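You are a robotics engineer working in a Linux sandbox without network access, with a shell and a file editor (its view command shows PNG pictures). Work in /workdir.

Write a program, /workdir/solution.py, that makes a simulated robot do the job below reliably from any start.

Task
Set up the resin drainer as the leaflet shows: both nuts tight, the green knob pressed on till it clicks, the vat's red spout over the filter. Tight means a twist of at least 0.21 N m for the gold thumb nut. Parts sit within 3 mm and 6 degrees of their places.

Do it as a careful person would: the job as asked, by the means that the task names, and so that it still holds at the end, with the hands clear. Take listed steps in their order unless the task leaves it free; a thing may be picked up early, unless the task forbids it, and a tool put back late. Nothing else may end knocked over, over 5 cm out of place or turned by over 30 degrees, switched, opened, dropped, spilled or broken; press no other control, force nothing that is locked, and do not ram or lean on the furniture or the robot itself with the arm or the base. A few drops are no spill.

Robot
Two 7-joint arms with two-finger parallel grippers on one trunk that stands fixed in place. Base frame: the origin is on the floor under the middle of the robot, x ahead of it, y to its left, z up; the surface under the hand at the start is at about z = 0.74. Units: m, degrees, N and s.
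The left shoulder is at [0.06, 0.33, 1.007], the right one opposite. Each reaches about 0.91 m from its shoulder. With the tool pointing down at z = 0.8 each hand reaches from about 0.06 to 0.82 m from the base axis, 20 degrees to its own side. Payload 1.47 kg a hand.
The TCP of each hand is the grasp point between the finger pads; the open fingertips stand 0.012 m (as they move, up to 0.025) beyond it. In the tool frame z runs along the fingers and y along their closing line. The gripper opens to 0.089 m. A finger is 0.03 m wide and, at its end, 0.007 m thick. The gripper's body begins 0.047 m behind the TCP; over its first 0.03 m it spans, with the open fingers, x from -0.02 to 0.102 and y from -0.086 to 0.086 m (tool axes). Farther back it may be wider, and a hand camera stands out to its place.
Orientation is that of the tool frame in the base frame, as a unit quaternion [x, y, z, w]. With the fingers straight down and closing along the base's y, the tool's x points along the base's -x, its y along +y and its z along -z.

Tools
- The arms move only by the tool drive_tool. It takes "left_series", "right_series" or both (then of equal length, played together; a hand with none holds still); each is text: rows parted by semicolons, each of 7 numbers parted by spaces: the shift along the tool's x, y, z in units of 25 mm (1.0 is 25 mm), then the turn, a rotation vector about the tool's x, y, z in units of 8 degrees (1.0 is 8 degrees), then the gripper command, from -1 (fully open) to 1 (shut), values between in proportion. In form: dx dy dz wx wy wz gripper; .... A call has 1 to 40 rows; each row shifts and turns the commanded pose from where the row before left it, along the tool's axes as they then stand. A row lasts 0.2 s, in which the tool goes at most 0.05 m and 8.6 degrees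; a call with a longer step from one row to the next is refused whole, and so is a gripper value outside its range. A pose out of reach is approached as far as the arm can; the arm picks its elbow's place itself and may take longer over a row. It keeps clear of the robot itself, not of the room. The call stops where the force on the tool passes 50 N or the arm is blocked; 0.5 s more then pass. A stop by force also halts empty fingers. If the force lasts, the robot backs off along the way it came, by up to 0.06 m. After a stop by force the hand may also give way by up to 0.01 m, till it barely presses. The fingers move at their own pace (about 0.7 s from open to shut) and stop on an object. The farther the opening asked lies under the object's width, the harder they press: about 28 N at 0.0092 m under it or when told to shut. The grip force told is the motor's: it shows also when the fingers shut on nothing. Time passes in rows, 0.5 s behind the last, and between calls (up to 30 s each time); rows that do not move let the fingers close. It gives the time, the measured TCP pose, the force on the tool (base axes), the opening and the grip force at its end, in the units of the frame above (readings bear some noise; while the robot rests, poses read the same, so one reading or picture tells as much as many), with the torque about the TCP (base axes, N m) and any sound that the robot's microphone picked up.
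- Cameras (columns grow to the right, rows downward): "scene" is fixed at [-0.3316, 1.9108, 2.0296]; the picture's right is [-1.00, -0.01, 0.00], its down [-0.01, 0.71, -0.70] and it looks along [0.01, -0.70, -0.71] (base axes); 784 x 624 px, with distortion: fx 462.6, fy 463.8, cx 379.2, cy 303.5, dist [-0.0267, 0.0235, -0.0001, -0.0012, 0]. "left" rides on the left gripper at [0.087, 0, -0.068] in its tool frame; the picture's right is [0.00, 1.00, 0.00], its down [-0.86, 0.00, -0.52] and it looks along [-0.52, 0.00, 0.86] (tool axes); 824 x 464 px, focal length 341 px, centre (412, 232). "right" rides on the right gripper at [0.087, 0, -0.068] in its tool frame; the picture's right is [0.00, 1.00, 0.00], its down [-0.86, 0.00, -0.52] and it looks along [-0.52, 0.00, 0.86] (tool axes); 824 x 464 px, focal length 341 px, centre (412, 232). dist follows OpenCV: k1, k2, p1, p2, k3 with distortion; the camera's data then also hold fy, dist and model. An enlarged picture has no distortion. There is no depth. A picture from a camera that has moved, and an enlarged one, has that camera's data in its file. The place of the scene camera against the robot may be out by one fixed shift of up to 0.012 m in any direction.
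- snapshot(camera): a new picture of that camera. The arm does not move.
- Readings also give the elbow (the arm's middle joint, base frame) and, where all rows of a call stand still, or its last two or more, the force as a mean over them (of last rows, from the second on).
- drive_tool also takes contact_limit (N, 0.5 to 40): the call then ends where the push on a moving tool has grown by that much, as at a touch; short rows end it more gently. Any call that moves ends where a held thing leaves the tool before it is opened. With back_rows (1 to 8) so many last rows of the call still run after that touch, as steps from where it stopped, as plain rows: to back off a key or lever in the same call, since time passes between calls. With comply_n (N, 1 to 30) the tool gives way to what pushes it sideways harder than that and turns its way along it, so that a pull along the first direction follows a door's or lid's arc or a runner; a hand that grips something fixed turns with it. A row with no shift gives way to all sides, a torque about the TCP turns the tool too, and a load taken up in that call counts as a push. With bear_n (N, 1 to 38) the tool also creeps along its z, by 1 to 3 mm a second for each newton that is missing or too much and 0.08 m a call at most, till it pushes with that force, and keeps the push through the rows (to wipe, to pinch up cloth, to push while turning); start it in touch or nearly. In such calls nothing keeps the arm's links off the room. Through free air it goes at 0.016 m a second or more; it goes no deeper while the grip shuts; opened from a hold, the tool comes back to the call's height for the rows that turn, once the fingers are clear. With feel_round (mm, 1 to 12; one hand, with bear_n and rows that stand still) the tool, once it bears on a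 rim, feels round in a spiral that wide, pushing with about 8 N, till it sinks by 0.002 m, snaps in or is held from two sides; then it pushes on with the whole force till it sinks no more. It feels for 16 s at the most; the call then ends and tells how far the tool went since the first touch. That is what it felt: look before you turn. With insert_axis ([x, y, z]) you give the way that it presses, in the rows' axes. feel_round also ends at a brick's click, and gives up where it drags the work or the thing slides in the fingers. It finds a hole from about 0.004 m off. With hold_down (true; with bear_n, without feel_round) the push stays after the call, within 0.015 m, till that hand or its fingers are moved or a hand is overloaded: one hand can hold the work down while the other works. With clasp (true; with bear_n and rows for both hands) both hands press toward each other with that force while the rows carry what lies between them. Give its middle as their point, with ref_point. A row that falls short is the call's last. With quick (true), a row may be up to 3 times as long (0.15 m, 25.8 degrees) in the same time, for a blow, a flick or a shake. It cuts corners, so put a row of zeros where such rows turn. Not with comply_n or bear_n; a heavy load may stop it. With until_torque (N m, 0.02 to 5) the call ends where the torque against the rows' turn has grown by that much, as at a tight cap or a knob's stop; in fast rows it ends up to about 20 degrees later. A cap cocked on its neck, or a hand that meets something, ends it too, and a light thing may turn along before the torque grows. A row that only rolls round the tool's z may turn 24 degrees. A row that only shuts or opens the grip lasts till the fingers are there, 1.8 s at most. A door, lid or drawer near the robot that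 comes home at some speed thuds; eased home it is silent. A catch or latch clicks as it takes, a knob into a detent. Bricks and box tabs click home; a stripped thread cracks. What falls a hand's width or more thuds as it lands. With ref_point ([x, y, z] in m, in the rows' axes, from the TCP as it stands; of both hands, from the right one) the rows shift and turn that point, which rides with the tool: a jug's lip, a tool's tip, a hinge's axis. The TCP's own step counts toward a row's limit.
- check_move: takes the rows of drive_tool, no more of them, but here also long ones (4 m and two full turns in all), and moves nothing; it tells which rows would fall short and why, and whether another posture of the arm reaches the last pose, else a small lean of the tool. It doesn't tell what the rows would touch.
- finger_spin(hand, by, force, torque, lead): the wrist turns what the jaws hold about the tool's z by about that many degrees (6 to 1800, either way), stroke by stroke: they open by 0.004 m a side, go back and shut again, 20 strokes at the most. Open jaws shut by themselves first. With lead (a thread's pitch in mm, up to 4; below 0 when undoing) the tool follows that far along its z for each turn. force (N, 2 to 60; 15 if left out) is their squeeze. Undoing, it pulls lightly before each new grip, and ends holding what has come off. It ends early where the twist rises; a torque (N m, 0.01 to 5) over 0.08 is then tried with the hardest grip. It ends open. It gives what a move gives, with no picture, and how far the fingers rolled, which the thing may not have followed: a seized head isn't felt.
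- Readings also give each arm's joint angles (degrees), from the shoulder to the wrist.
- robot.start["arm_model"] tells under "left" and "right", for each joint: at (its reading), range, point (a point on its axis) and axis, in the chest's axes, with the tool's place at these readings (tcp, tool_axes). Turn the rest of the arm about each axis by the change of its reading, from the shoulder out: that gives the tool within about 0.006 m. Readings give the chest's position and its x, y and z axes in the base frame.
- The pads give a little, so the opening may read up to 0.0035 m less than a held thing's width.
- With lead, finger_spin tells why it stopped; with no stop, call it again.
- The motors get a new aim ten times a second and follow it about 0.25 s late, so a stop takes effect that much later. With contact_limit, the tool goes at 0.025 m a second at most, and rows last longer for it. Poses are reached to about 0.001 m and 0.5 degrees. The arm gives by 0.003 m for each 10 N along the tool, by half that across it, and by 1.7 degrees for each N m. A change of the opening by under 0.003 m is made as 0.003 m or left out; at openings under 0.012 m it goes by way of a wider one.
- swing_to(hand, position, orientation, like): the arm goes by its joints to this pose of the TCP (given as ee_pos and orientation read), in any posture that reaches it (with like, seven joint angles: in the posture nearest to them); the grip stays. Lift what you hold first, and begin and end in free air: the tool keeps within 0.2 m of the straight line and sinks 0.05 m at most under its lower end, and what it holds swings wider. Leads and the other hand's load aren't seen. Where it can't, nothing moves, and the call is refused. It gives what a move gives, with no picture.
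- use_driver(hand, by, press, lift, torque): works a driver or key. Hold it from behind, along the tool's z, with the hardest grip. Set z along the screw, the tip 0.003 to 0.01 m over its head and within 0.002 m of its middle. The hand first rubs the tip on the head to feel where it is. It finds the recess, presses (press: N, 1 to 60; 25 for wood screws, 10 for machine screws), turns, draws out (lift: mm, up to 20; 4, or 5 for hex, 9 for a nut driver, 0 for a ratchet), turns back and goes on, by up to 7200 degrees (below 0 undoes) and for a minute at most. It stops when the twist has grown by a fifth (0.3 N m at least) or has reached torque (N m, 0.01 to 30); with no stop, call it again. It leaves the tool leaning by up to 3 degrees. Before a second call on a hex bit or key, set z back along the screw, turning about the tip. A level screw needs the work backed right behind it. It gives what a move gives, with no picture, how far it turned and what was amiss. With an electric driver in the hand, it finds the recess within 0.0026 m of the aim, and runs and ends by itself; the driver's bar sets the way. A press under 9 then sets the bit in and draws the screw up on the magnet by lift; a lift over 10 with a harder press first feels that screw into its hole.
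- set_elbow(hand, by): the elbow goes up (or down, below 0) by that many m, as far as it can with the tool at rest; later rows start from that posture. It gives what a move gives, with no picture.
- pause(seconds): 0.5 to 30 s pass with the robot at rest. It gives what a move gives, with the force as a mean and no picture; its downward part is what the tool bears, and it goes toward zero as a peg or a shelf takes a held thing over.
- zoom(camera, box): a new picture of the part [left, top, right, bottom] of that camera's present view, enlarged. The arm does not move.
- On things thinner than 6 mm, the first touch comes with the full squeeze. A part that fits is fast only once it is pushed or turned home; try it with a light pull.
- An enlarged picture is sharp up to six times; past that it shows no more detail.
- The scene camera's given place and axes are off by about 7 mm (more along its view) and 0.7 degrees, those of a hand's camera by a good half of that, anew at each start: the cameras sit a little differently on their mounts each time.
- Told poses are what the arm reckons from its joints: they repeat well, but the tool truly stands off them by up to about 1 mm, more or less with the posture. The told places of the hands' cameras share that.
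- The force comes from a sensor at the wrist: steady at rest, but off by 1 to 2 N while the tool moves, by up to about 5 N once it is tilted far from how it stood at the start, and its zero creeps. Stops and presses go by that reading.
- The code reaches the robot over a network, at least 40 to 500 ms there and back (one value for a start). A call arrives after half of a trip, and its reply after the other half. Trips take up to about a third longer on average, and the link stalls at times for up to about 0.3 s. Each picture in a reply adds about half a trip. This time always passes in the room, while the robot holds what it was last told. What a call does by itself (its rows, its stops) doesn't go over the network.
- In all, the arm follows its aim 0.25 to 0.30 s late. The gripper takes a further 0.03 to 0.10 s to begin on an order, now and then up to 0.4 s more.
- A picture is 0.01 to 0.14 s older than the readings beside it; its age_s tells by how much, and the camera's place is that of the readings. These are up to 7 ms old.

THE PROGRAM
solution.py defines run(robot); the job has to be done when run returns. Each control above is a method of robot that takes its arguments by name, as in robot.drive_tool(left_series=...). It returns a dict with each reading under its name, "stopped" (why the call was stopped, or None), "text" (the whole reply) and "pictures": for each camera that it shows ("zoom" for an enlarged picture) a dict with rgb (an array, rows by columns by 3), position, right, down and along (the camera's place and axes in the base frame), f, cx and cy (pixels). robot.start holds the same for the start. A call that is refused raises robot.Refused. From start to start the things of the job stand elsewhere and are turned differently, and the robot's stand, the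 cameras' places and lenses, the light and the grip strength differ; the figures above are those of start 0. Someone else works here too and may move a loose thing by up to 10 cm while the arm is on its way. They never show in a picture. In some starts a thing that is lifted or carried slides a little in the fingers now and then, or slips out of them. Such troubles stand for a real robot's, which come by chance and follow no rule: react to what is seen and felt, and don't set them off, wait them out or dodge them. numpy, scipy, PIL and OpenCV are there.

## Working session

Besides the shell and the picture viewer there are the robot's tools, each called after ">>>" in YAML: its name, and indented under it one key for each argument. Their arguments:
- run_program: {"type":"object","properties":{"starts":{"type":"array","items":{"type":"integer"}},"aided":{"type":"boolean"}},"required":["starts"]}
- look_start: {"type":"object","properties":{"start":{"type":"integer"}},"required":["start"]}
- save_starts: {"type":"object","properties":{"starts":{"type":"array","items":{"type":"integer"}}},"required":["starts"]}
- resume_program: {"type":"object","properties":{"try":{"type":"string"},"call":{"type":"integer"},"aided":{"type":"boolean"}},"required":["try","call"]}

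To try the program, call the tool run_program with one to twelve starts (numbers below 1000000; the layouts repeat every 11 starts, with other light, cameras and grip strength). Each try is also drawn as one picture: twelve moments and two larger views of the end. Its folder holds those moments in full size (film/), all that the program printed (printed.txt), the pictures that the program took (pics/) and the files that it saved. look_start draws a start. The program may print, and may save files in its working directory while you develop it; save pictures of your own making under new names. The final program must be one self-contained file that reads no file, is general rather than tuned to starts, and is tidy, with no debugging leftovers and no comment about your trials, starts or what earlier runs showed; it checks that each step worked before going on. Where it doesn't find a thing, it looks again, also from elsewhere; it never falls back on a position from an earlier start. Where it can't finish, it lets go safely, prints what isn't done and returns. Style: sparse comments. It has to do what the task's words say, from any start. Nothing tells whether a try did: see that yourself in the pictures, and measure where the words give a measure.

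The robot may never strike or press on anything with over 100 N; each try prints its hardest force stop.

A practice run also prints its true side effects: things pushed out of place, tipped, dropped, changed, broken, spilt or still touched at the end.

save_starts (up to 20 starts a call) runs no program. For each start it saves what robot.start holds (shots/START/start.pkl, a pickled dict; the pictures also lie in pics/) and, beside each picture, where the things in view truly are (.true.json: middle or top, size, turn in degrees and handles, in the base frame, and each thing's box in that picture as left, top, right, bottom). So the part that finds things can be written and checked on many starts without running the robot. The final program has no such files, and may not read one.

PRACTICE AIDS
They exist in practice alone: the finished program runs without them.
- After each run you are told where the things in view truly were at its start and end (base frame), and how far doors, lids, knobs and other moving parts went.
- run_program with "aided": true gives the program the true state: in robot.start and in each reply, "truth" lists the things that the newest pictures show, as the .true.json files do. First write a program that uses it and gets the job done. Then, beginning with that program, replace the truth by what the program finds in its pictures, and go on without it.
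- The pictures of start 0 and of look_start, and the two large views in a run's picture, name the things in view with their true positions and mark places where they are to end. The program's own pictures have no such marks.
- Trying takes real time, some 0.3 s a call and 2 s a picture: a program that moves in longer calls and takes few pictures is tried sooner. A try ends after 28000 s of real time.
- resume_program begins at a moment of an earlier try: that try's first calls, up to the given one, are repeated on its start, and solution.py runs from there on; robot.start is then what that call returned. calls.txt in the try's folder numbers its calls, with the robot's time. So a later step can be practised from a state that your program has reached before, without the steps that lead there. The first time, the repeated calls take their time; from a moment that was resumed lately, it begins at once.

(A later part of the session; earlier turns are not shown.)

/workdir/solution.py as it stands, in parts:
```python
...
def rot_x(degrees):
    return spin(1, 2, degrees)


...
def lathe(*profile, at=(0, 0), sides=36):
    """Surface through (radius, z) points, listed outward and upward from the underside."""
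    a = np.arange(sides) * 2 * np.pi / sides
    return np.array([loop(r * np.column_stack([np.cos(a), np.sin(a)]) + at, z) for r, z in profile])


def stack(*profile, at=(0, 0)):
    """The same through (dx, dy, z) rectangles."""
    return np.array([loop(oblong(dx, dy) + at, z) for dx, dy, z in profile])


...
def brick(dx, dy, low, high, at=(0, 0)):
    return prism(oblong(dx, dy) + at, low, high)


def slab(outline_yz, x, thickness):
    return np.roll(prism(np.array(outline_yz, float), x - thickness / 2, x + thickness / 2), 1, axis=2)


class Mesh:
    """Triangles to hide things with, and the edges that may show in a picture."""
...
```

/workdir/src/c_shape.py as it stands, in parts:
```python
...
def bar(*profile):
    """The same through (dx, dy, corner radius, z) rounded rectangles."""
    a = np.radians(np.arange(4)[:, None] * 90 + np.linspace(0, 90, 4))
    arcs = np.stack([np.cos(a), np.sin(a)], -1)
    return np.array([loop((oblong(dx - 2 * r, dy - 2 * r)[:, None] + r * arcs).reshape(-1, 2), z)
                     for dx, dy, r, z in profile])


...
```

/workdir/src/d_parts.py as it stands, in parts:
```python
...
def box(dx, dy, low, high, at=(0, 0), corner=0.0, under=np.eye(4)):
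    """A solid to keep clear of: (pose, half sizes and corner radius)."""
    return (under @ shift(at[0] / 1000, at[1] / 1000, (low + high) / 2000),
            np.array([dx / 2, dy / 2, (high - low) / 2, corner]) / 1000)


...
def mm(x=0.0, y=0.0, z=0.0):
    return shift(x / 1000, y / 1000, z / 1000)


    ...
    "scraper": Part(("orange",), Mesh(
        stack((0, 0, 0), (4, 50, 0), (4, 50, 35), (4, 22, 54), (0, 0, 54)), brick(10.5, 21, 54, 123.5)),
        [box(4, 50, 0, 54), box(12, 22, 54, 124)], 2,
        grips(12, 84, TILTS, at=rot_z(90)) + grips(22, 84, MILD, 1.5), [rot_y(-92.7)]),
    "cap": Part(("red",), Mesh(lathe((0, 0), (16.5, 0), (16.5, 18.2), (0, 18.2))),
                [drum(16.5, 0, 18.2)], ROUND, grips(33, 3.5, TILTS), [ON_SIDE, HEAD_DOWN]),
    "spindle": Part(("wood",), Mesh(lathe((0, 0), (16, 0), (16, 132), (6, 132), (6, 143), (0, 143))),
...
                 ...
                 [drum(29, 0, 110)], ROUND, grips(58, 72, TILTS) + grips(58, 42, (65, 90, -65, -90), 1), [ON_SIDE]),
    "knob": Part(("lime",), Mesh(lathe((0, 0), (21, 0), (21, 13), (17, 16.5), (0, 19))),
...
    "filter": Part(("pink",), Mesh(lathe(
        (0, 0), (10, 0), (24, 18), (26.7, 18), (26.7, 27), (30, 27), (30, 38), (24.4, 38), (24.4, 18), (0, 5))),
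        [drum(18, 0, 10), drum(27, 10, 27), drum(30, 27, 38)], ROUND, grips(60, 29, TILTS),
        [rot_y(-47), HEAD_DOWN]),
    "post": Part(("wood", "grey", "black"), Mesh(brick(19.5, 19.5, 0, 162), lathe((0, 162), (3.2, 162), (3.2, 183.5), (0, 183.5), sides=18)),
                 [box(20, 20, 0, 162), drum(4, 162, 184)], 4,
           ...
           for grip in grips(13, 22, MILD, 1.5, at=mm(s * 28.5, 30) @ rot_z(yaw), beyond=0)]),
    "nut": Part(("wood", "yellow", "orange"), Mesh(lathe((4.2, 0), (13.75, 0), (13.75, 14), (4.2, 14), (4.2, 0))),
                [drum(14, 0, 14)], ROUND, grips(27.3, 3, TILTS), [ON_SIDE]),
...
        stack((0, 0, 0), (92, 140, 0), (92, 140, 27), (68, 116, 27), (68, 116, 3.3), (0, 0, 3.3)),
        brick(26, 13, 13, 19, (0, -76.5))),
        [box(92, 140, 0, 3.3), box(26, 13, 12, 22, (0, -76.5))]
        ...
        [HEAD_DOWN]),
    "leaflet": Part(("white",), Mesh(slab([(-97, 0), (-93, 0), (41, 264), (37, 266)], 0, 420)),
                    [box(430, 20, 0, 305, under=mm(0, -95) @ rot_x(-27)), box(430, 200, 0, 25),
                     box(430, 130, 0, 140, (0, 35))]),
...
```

View /tmp/m.png

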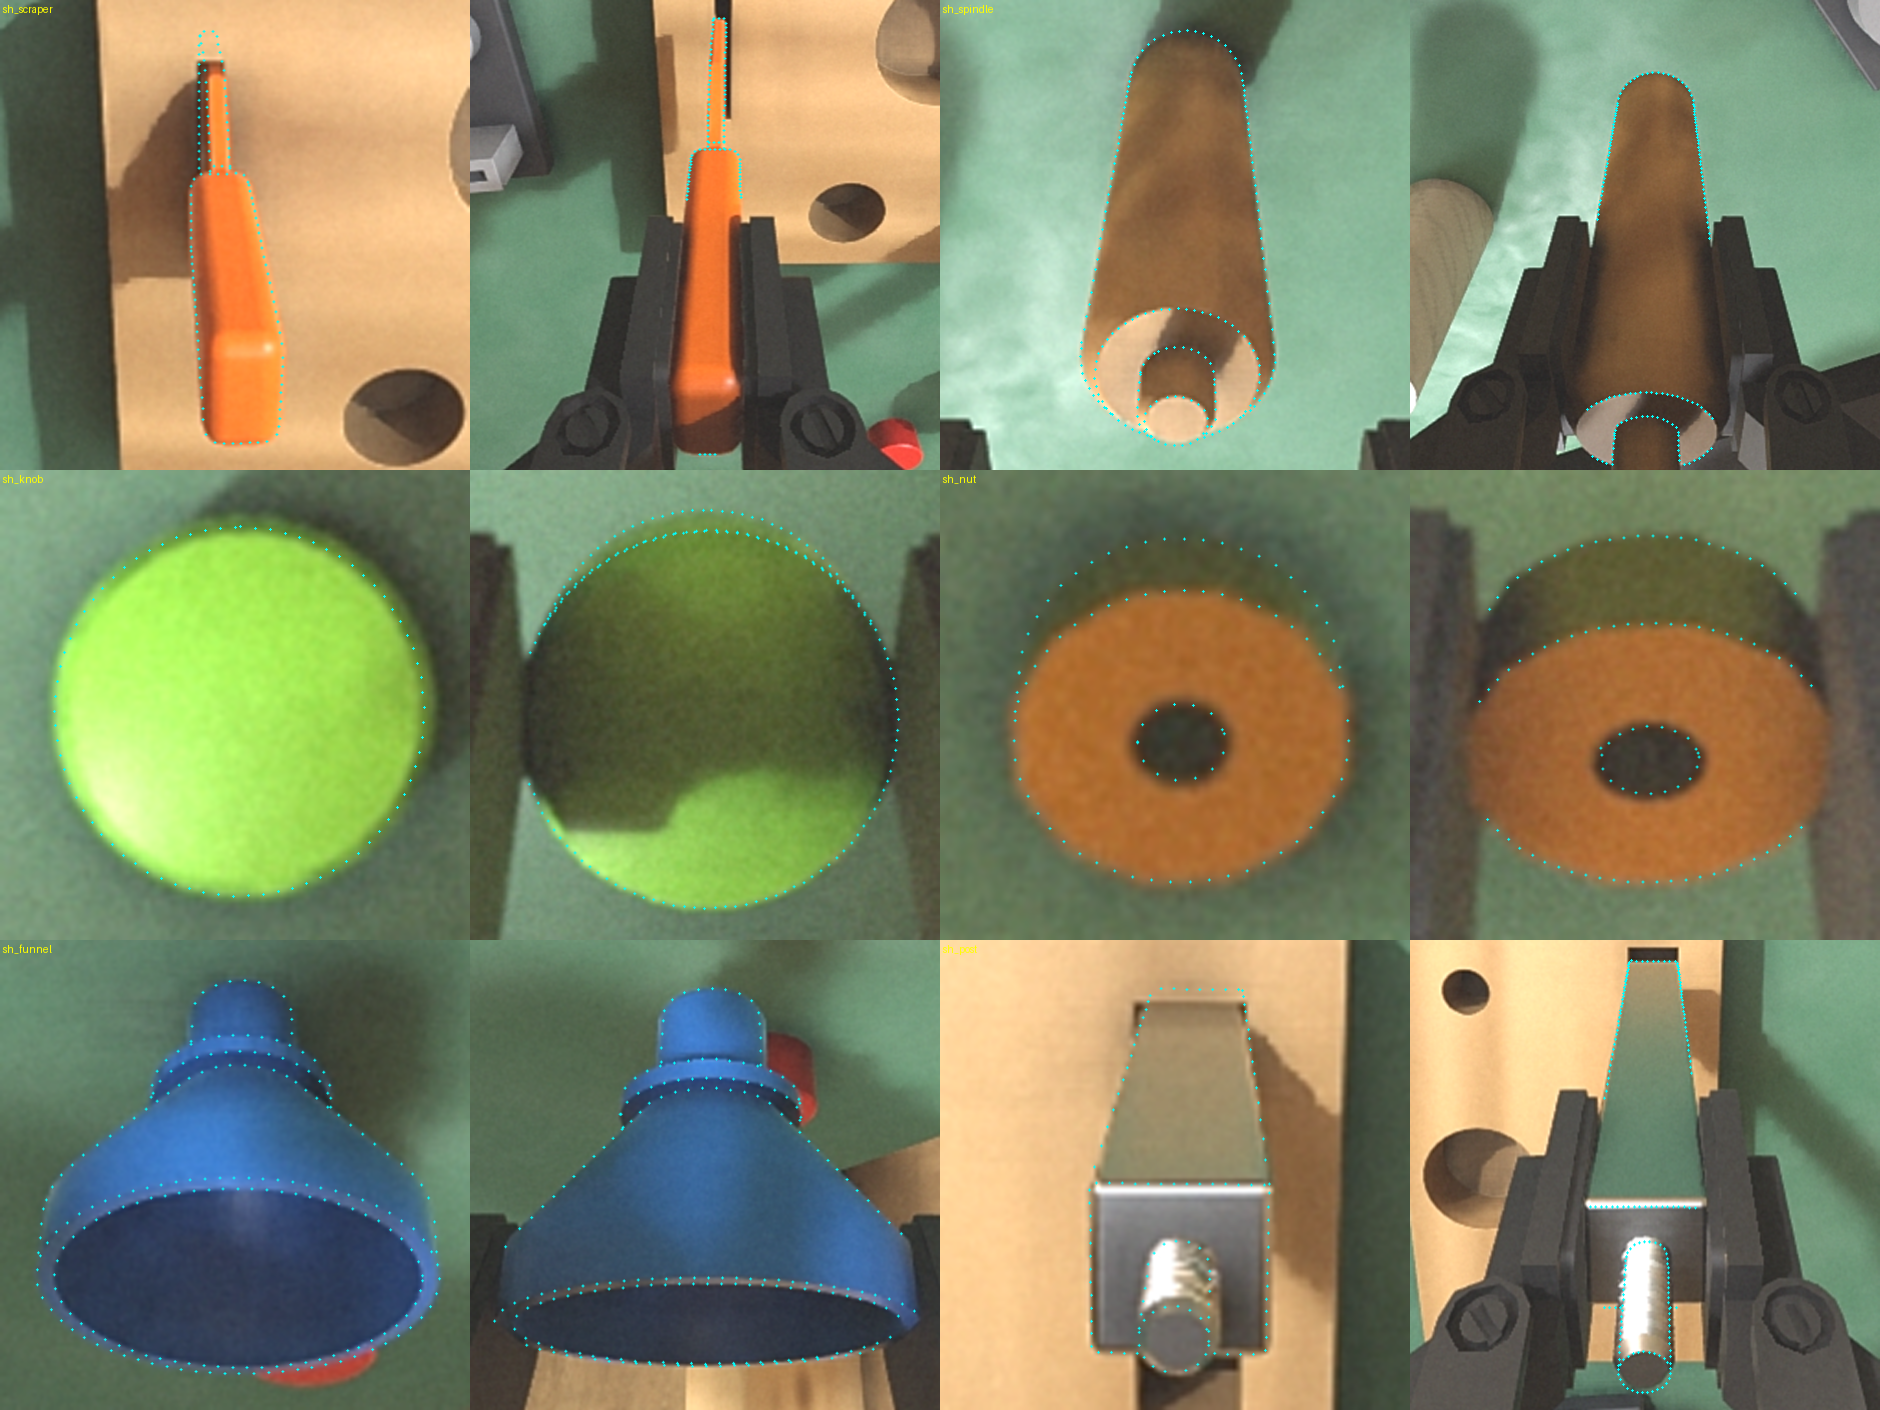

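```bash
cd /workdir; python3 - <<'E'
s=open('src/d_parts.py').read()
def rep(a,b):
    global s
    assert a in s,a
    s=s.replace(a,b)
rep('stack((0, 0, 0), (4, 50, 0), (4, 50, 35), (4, 22, 54), (0, 0, 54)), brick(10.5, 21, 54, 123.5)),','''stack((0, 0, 0), (4, 49.5, 0), (4, 49.5, 36), (4, 22, 56), (0, 0, 56)),
        bar((0, 0, 0, 56), (9.2, 17.4, 1, 56), (12.2, 20.4, 2.5, 58), (12.2, 20.4, 2.5, 122), (10.7, 18.9, 2, 123.4),
            (8.2, 16.4, 1, 124), (0, 0, 0, 124))),''')
rep('Mesh(lathe((0, 0), (16.5, 0), (16.5, 18.2), (0, 18.2)))','Mesh(lathe((0, 16), (14.2, 16), (14.2, 0), (16.5, 0), (16.5, 18.2), (0, 18.2)))')
rep('Mesh(lathe((0, 0), (16, 0), (16, 132), (6, 132), (6, 143), (0, 143)))','Mesh(\n        lathe((0, 0), (16, 0), (16, 128), (13.2, 132.4), (6, 132.4), (6, 141.4), (4.8, 143.1), (0, 143.1)))')
rep('lathe((0, 0), (21, 0), (21, 13), (17, 16.5), (0, 19))','\n        lathe((0, 11), (6.2, 11), (6.2, 0), (20.6, 0), (20.4, 15.8), (11, 18.2), (0, 19))')
rep('Mesh(lathe((4.2, 0), (13.75, 0), (13.75, 14), (4.2, 14), (4.2, 0)))','Mesh(\n        lathe((4, 0), (8, 0), (8, 5), (13.9, 5), (13.9, 14.3), (4, 14.3), (4, 0)))')
rep('brick(19.5, 19.5, 0, 162), lathe((0, 162), (3.2, 162), (3.2, 183.5), (0, 183.5), sides=18)','\n        brick(19.6, 19.6, 0, 161.8), lathe((0, 161.8), (3.7, 161.8), (3.7, 183), (0, 183), sides=18)')
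rep('(26.7, 18), (26.7, 27), (30, 27), (30, 38), (24.4, 38), (24.4, 18), (0, 5)','(27, 18), (27, 27), (30.1, 27), (30.1, 38.2), (24.2, 38.2), (24.2, 18.5), (0, 5)')
rep('(92, 140, 27), (68, 116, 27)','(92, 140, 27.2), (68, 116, 27.2)')
rep('brick(26, 13, 13, 19, (0, -76.5))','brick(28, 13, 14, 18, (0, -76.5))')
rep('slab([(-97, 0), (-93, 0), (41, 264), (37, 266)], 0, 420)','slab([(-100, 2), (-98, 2), (50, 260), (48, 260)], 0, 421)')
rep('box(430, 20, 0, 305, under=mm(0, -95) @ rot_x(-27))','box(430, 20, 0, 308, under=mm(0, -97) @ rot_x(-29.5))')
open('src/d_parts.py','w').write(s)
E
grep -n -i -A16 'nut2' runs/009_start0/log.txt | cut -c1-330 | head -60; grep -n -B2 -A32 'def nut\|nut2' runs/009_start0/solution.py | tail -75 | cut -c1-220
```

```text
170:===== nut2
171:choose nut2 (np.float64(0.30623989379887745), 'right', 0)
172-  swing right 7.0 3.7 0.2
173-  swing right 31.0 1.8 2.5
174-near t 433.8 d [0.35 0.11 2.6 ] a 0.48 F [-0.7 -0.5  0.8] M [0.09, -0.08, -0.01] w 0.0432 0.2  | 
175-at t 434.9 d [-0.26  0.31 -0.6 ] a 0.27 F [-0.8 -0.6  0.6] M [0.1, -0.1, -0.01] w 0.0432 0.0  | 
176-shut t 436.4 d [-0.26  0.21 -0.3 ] a 0.5 F [-0.7 -0.6  1. ] M [0.1, -0.09, -0.01] w 0.0272 27.5  | 
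177-lifted t 438.2 d [-1.06  0.41 49.7 ] a 0.45 F [-0.8 -0.6 -0.2] M [0.1, -0.09, -0.01] w 0.0272 27.4  | 
178-  swing right 31.0 4.2 2.9
179-  swing right 12.0 2.1 2.8
180-over t 445.6 d [-0.87 -0.25 22.  ] a 0.14 F [-0.7 -0.6  0.3] M [0.1, -0.09, -0.01] w 0.0272 27.9  | 
181-start t 447.4 d [ 0.83  0.15 17.8 ] a 0.55 F [-0.5 -0.6  0.4] M [0.1, -0.05, 0.0] w 0.0272 28.1  | 
182- touch t 450.9 d [0.23 0.05 8.  ] a 0.08 F [-0.6 -0.5  1. ] M [0.13, -0.08, 0.0] w 0.0272 28.2 stopped in row 5 (right hand): the force on the tool changed by as much as was asked; the  | 
183- turn 219 j7 163.9 t 455.9 d [-0.07 -0.25  7.2 ] a 141.37 F [-0.8 -0.6  0.4] M [0.08, 0.03, 0.0] w 0.0272 28.0  | 
184- back t 462.5 d [0.43 0.05 6.9 ] a 111.32 F [-0.6 -0.7  0.9] M [0.1, -0.08, 0.0] w 0.0272 27.7  | 
185- turn 329 j7 163.1 t 466.8 d [0.13 0.15 5.5 ] a 142.14 F [-0.3 -0.5  0.5] M [0.1, 0.01, 0.01] w 0.0272 27.8  | 
186- back t 473.4 d [-0.07 -0.25  5.4 ] a 112.13 F [-0.3 -0.4  1. ] M [0.09, -0.03, 0.0] w 0.0272 27.5  | 
187- turn 330 j7 163.6 t 478.1 d [0.33 0.15 4.3 ] a 141.52 F [-1.4 -0.8  3.2] M [0.14, 0.06, 0.03] w 0.0272 28.2  | 
878-    c=B@mm(0,40,176)
879-    return {'scraper':B@mm(*SLOT,14),'cap':B@mm(*PEG,14),'spindle':B@mm(*SPINDLE_RING,14),'bottle':B@mm(*BOTTLE_RING,14),'funnel':B@mm(*BOTTLE_RING,96),'roll':B@mm(*SPINDLE_RING,30),
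880:    'knob':B@mm(*SPINDLE_RING,142),'filter':B@mm(*BOTTLE_RING,124),'post1':B@mm(*SOCKETS[0],14),'post2':B@mm(*SOCKETS[1],14),'cradle':c,'nut1':c@mm(-92,0,7.3),'nut2':c@mm(92,0,7.3),'vat':c@RAMP@mm(0,70,0)}
881-DEPTH=dict(scraper=28,cap=10,spindle=16,bottle=12,funnel=18,roll=127,knob=13,filter=27,post=22,cradle=22,nut=14,vat=25)
882-class Lab:
883-    def __init__(s,robot):
884-        s.rig=Rig(robot)
885-        for h in HANDS: s.rig.mount[h][:]=MOUNT0[h]
886-        P={}
887-        for k,v in POSE0.items():
888-            n=k[:-1]+(str(int(k[-1])+1) if k[:-1] in('post','nut') else '')
889-            P[n]=v.copy()
890-        P['leaflet']=shift(0.9,-0.37,0.74)@rot_z(-90)
891-        s.P=P; s.room=[box(820,1500,700,740,(620,0)),box(100,2000,0,2000,(1065,0)),box(2000,100,0,2000,(600,-710))]
892-        s.S=seats(P['base']); s.load={h:None for h in HANDS}
893-    def pl(s,h,**more): return Planner(s.rig,h,s.room,{**s.P,**more})
894-    def travel(s,h,q):
895-        r=s.pl(h).route(q,s.rig.opening(h),s.load[h])
896-        for x in r:
897-            t=s.rig.state['clock']; q0=s.rig.joints(h); s.rig.swing(h,x); log('  swing',h,np.abs(x-q0).max().round(),round(s.rig.state['clock']-t,1),np.abs(s.rig.joints(h)-x).max().round(1))
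898-    def park(s,h):
899-        sg=1 if h=='left' else -1
900-        w=s.pl(h).way((shift(0.36,sg*0.36,1.12)@hand_down(-sg*30))[None],Stroke(),Stroke()); s.travel(h,w.joints)
901-    def pick(s,h,n,gi=0,lift=0.05):
902-        p=part(n); g=p.grips[gi]; turns=rot_z(np.arange(p.symmetry)*360/p.symmetry); op=min(g.width+0.016,WIDEST)
903-        w=s.pl(h).way(s.P[n]@turns@g.pose,Stroke(back=0.07,opening=op),Stroke((0,0,lift),opening=g.width,load=load_balls(n,inverse(g.pose))),n,['block'] if kind(n) in('post','scraper') else [])
904-        s.travel(h,w.joints); s.rig.jaws(h,op); keep(n+'_pre',s.rig.snapshot(h))
905-        s.rig.drive(h,w.pose@shift(0,0,-0.002),contact_limit=10); s.say(h,'near',w.pose)
906-        s.rig.drive(h,w.pose); s.say(h,'at',w.pose)
907-        s.rig.jaws(h,max(0,g.width-0.015)); s.say(h,'shut',w.pose)
908-        s.inhand=inverse(s.rig.tool(h))@s.P[n]@turns[w.index]; s.g=g
909-        s.rig.drive(h,shift(0,0,lift)@s.rig.tool(h),speed=0.06); s.say(h,'lifted',w.pose)
910-        del s.P[n]; s.load[h]=load_balls(n,s.inhand); keep(n+'_held',s.rig.snapshot(h))
911-    def over(s,h,n,above=0.008):
912-        p=part(n); turns=rot_z(np.arange(p.symmetry)*360/p.symmetry); g=s.g
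--
938-    L=Lab(robot); r=L.rig; L.P['scraper']=L.P['block']@mm(105,-27,6)
939-    L.park('right'); last='left'
940:    for n in 'scraper spindle bottle funnel roll knob filter post2 post1 cap cradle nut2 vat'.split():
941-      try:
942-        log('=====',n)
943-        if n in('knob','cradle'): L.park(last)
944-        h,gi=L.choose(n)
945-        if h!=last and n not in('knob','cradle'): L.park(last)
946-        last=h
947-        L.pick(h,n,gi); keep(n+'_held_z',r.zoom(h,[162,130,662,412])); T=L.over(h,n); D=DEPTH[kind(n)]/1000
948-        r.drive(h,shift(0,0,D+0.003)@T); L.say(h,'start',T); L.close(h,n+'_rim',L.S[n][:3,3]+[0,0,D])
949-        r.drive(h,shift(0,0,-0.005)@T,speed=0.02,contact_limit=5); L.say(h,' touch',T); L.close(h,n+'_touch',L.S[n][:3,3]+[0,0,D])
950:        if n=='nut2':
951-            for k in range(12):
952-                j=r.joints(h)[6]; sg=r.chain[h].sign[6]; room=165-j*sg
953-                cnt=int(room/20)+1
954-                r.rows(h,[[0,0,room/cnt/360*0.001,0,0,np.radians(room/cnt)]]*cnt,until_torque=0.15); L.say(h,f' turn {room:.0f} j7 {r.joints(h)[6]}',T)
955-                if r.state['stopped']: break
956-                r.jaws(h,0.036); r.rows(h,[[0,0,0,0,0,-np.radians(22)]]*15); r.jaws(h,0.012); L.say(h,' back',T)
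957-            for k in range(4):
958-                r.rows(h,[[0,0,0,0,0,np.radians(1)]]*8,until_torque=0.1); L.say(h,f' tight j7 {r.joints(h)[6]}',T)
959-                if abs(r.state[h+'_moment'][2])>0.3: break
960-        elif n!='vat':
961-            for f in (12,25):
962-                r.drive(h,shift(0,0,-0.012)@r.tool(h),speed=0.01,contact_limit=f); L.say(h,f' home {f}',T)
963-                if n not in('knob','cap','spindle'): break
964-        L.leave(h,n); L.close(h,n+'_done',L.S[n][:3,3]+[0,0,D],0.06)
965-      except Exception as e:
966-        import traceback; log(traceback.format_exc()); break
```

```bash
cd /workdir; sed -n 188,215p runs/009_start0/log.txt | cut -c1-300; grep -n -i 'spin\|twist' runs/008_start0/log.txt | cut -c1-420 | head; cat src/d_parts.py | sed -n 68,135p
```

```text
 back t 485.1 d [0.23 0.15 3.4 ] a 111.66 F [-0.7 -0.8  0.8] M [0.12, -0.1, 0.01] w 0.0272 27.6  | 
 turn 330 j7 163.2 t 489.4 d [0.13 0.25 2.3 ] a 141.77 F [-0.4 -0.7  2.6] M [0.16, -0.07, 0.01] w 0.0272 27.8  | 
 back t 496.7 d [-0.07 -0.05  1.5 ] a 111.55 F [-0.7 -0.8  0.6] M [0.12, -0.09, 0.01] w 0.0272 27.3  | 
 turn 330 j7 163.1 t 501.0 d [0.03 0.45 0.4 ] a 142.03 F [-0.7 -1.3  2.6] M [0.14, -0.11, 0.01] w 0.0272 28.0  | 
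 back t 507.4 d [ 0.03  0.55 -0.3 ] a 112.13 F [-0.5 -1.   0.8] M [0.15, -0.07, 0.02] w 0.0272 27.5  | 
 turn 330 j7 163.2 t 511.7 d [-0.17  0.55 -1.3 ] a 141.88 F [-0.8 -1.5  2.8] M [0.16, -0.09, 0.03] w 0.0272 28.4  | 
 back t 518.3 d [ 0.23  0.55 -1.4 ] a 112.13 F [-0.9 -0.6  1.9] M [0.17, -0.1, 0.02] w 0.0272 28.4  | 
 turn 330 j7 96.9 t 523.5 d [-0.37  0.65 -1.4 ] a 151.48 F [-0.8 -0.9  1.3] M [0.16, -0.15, -0.02] w 0.0272 27.9 stopped in row 15 (right hand): the torque grew by the amount asked; the commanded pose is | 
 tight j7 104.2 t 526.0 d [-0.47  0.65 -1.5 ] a 158.79 F [-0.8 -0.8  0.1] M [0.12, -0.11, 0.01] w 0.0272 27.6  | 
 tight j7 112.3 t 528.5 d [-0.37  0.55 -1.5 ] a 167.03 F [-0.7 -0.8  0.2] M [0.11, -0.08, 0.02] w 0.0272 27.5  | 
 tight j7 120.2 t 531.0 d [-0.27  0.45 -1.5 ] a 175.06 F [-0.7 -0.8  0.3] M [0.13, -0.1, 0.05] w 0.0272 27.8  | 
 tight j7 122.9 t 532.7 d [-0.27  0.45 -1.5 ] a 177.81 F [-0.6 -0.8  0.2] M [0.13, -0.09, 0.02] w 0.0272 28.5 stopped in row 4 (right hand): the torque grew by the amount asked; the commanded pose is  | 
opened t 534.0 d [-0.27  0.45 -1.6 ] a 177.81 F [-0.9 -0.7  0.2] M [0.11, -0.11, 0.0] w 0.0372 0.0  | 
===== vat
choose vat (np.float64(1.0484868086838934), 'right', 3)
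  swing right 82.0 6.0 1.6
  swing right 32.0 1.8 0.2
near t 548.8 d [-0.17  0.42  2.48] a 0.19 F [-0.7 -0.9  0.3] M [0.14, -0.08, 0.01] w 0.028 0.0  | 
at t 549.9 d [ 0.53  0.52 -0.92] a 0.42 F [-0.8 -0.7  0.6] M [0.11, -0.11, 0.0] w 0.028 0.1  | 
shut t 551.1 d [ 0.63  0.52 -0.72] a 0.33 F [-0.9 -0.8  0.8] M [0.13, -0.01, 0.04] w 0.012 28.1  | 
lifted t 553.0 d [-0.07  0.32 49.88] a 0.45 F [-0.7 -0.7 -1.8] M [0.25, -0.08, 0.0] w 0.012 27.8  | 
  swing right 15.0 3.2 0.1
  swing right 91.0 2.8 0.5
  swing right 67.0 2.4 3.0
over t 562.5 d [-0.02  0.37 33.19] a 0.5 F [-2.5 -1.  -1.8] M [0.12, -0.31, 0.19] w 0.012 28.0  | 
start t 564.3 d [ 0.08  0.27 26.89] a 0.44 F [-2.5 -1.2 -1.9] M [0.12, -0.33, 0.19] w 0.012 27.9  | 
 touch t 568.5 d [ 0.08 -0.83  0.59] a 0.21 F [-2.8 -0.6 -1.4] M [0.16, -0.33, 0.2] w 0.012 28.4 stopped in row 8 (right hand): the force on the tool changed by as much as was asked; the  | 
opened t 571.3 d [ 0.18 -0.83  0.89] a 0.24 F [-2.7 -1.   0. ] M [0.2, -0.33, 0.21] w 0.0216 0.1  | 
51:spin t 180.9 d [-1.1  -0.48  6.  ] a 179.78 F [-0.2 -0.1  0.2] M [0.01, 0.0, 0.0] w 0.0412 0.2  | fingers rolled: 720.0 strokes: 5
52:spin t 233.7 d [-0.   -0.68  4.2 ] a 179.86 F [-0.3  0.   0.7] M [0.0, -0.01, 0.0] w 0.0412 0.0  | fingers rolled: 720.0 strokes: 6
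53:spin t 285.4 d [-0.9  -1.08  2.5 ] a 179.85 F [-0.3 -0.3  0.6] M [0.05, -0.02, 0.0] w 0.0416 0.1  | fingers rolled: 720.0 strokes: 6
54:spin t 299.0 d [-0.8  -0.58  2.7 ] a 166.18 F [-0.3 -0.3  0.8] M [0.04, -0.02, -0.01] w 0.0416 0.0 the twist at the wrist rose to the torque asked for | fingers rolled: 10.0 strokes: 2 stopped: the twist at the wrist rose to the torque asked for
    "base": Part(("grey", "black"), Mesh(
        brick(280, 160, 0, 14), socket(16, 62, 5.1, 51, 42, SLOT),
        lathe((0, 14), (13, 14), (13, 23), (0, 23), at=PEG), ring(32, 28.5, 26, BOTTLE_RING),
        ring(30, 16.1, 30, SPINDLE_RING), *[socket(32, 32, 20.5, 20.5, 36, at) for at in SOCKETS]),
        [box(280, 160, 0, 14), box(16, 62, 12, 42, SLOT), drum(13, 12, 23, PEG), drum(32, 12, 26, BOTTLE_RING),
         drum(30, 12, 30, SPINDLE_RING), *[box(32, 32, 12, 36, at) for at in SOCKETS]]),
    "block": Part(("wood",), Mesh(
        brick(250, 150, 0, 34), hole(28, 34, (15, -38)), hole(10.4, 34, (-80, -38)), hole(17, 34, (45, 45))),
        [box(250, 150, 0, 34)]),
    "scraper": Part(("orange",), Mesh(
        stack((0, 0, 0), (4, 49.5, 0), (4, 49.5, 36), (4, 22, 56), (0, 0, 56)),
        bar((0, 0, 0, 56), (9.2, 17.4, 1, 56), (12.2, 20.4, 2.5, 58), (12.2, 20.4, 2.5, 122), (10.7, 18.9, 2, 123.4),
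            (8.2, 16.4, 1, 124), (0, 0, 0, 124))),
        [box(4, 50, 0, 54), box(12, 22, 54, 124)], 2,
        grips(12, 84, TILTS, at=rot_z(90)) + grips(22, 84, MILD, 1.5), [rot_y(-92.7)]),
    "cap": Part(("red",), Mesh(lathe((0, 16), (14.2, 16), (14.2, 0), (16.5, 0), (16.5, 18.2), (0, 18.2))),
                [drum(16.5, 0, 18.2)], ROUND, grips(33, 3.5, TILTS), [ON_SIDE, HEAD_DOWN]),
    "spindle": Part(("wood",), Mesh(
        lathe((0, 0), (16, 0), (16, 128), (13.2, 132.4), (6, 132.4), (6, 141.4), (4.8, 143.1), (0, 143.1))),
                    [drum(16, 0, 132), drum(6, 132, 143)], ROUND,
                    grips(32, 88, TILTS, beyond=12) + grips(32, 58, (65, 90, 115, -65, -90), 1, beyond=12),
                    [ON_SIDE]),
    "bottle": Part(("black", "white"), Mesh(
        lathe((0, 0), (27, 0), (27, 70), (13.5, 80), (13.5, 100), (10.1, 100), (10.1, 60))),
        [drum(27, 0, 72), drum(20, 72, 78), drum(13.5, 78, 100)], ROUND,
        grips(54, 42, TILTS) + grips(27, 82, TILTS, 0.8), [ON_SIDE]),
    "funnel": Part(("blue",), Mesh(lathe(
        (0, 0), (8.8, 0), (8.8, 18), (15, 18), (15, 21.3), (11.5, 21.3), (30, 45.2), (30, 55.2), (27.6, 55.2),
        (27.6, 46), (8, 21))),
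        [drum(9, 0, 18), drum(15, 18, 27), drum(21, 27, 34), drum(26, 34, 40), drum(30, 40, 55)], ROUND,
        grips(60, 38, TILTS), [rot_y(-65), HEAD_DOWN]),
    "roll": Part(("white",), Mesh(lathe((17.4, 0), (29, 0), (29, 110), (17.4, 110), (17.4, 0))),
                 [drum(29, 0, 110)], ROUND, grips(58, 72, TILTS) + grips(58, 42, (65, 90, -65, -90), 1), [ON_SIDE]),
    "knob": Part(("lime",), Mesh(
        lathe((0, 11), (6.2, 11), (6.2, 0), (20.6, 0), (20.4, 15.8), (11, 18.2), (0, 19))),
                 [drum(21, 0, 18)], ROUND, grips(42, 3.5, TILTS), [HEAD_DOWN, ON_SIDE]),
    "filter": Part(("pink",), Mesh(lathe(
        (0, 0), (10, 0), (24, 18), (27, 18), (27, 27), (30.1, 27), (30.1, 38.2), (24.2, 38.2), (24.2, 18.5), (0, 5))),
        [drum(18, 0, 10), drum(27, 10, 27), drum(30, 27, 38)], ROUND, grips(60, 29, TILTS),
        [rot_y(-47), HEAD_DOWN]),
    "post": Part(("wood", "grey", "black"), Mesh(
        brick(19.6, 19.6, 0, 161.8), lathe((0, 161.8), (3.7, 161.8), (3.7, 183), (0, 183), sides=18)),
                 [box(20, 20, 0, 162), drum(4, 162, 184)], 4,
                 grips(20, 126, TILTS, beyond=7) + grips(20, 70, (65, 90, 115, -65, -90), 1, beyond=7), [ON_SIDE]),
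    "cradle": Part(("yellow",), Mesh(brick(214, 36, 0, 7.3), *[piece for s in (1, -1) for piece in (
        hole(4.5, 7.3, (s * 92, 0)), brick(5, 27, 7.3, 55, (s * 49.5, 0)),
        slab([(-60, 0), (45, 0), (45, 58.3), (-60, 9.4)], s * 28.5, 13),
        slab([(-74, 0), (-60, 0), (-60, 9.4), (-65.8, 20), (-74, 18.5)], s * 28.5, 13))]),
        [box(214, 36, 0, 7.3)] + [solid for s in (1, -1) for solid in (
            box(5, 27, 0, 55, (s * 49.5, 0)), box(13, 14, 0, 20, (s * 28.5, -67)),
            box(13, 35, 0, 25, (s * 28.5, -42.5)), box(13, 35, 0, 42, (s * 28.5, -7.5)),
            box(13, 35, 0, 58, (s * 28.5, 27.5)))], 1,
        [grip for yaw in (90, 270) for grip in grips(70, 14, MILD, at=mm(0, 32) @ rot_z(yaw), beyond=0)]
        + [grip for yaw in (0, 180) for grip in grips(36, 2.5, (0,), 1.0, at=rot_z(yaw))]
        + [grip for yaw in (90, 270) for s in (1, -1)
           for grip in grips(13, 22, MILD, 1.5, at=mm(s * 28.5, 30) @ rot_z(yaw), beyond=0)]),
    "nut": Part(("wood", "yellow", "orange"), Mesh(
        lathe((4, 0), (8, 0), (8, 5), (13.9, 5), (13.9, 14.3), (4, 14.3), (4, 0))),
                [drum(14, 0, 14)], ROUND, grips(27.3, 3, TILTS), [ON_SIDE]),
    "vat": Part(("black", "grey"), Mesh(
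        stack((0, 0, 0), (92, 140, 0), (92, 140, 27.2), (68, 116, 27.2), (68, 116, 3.3), (0, 0, 3.3)),
        brick(28, 13, 14, 18, (0, -76.5))),
        [box(92, 140, 0, 3.3), box(26, 13, 12, 22, (0, -76.5))]
        + [box(12, 140, 0, 27, (s * 40, 0)) for s in (1, -1)] + [box(92, 12, 0, 27, (0, s * 64)) for s in (1, -1)], 1,
        [grip for yaw in (0, 180) for grip in grips(12, 7, (0, 15, -15), 0.5, at=mm(0, 64) @ rot_z(yaw), beyond=0)]
        + [grip for yaw in (90, 270) for s in (1, -1) for y in (30, 0, -30)
           for grip in grips(12, 7, (0, 25, -25, 45, -45, 55, -55), at=mm(s * 40, y) @ rot_z(yaw), beyond=0)],
        [HEAD_DOWN]),
```

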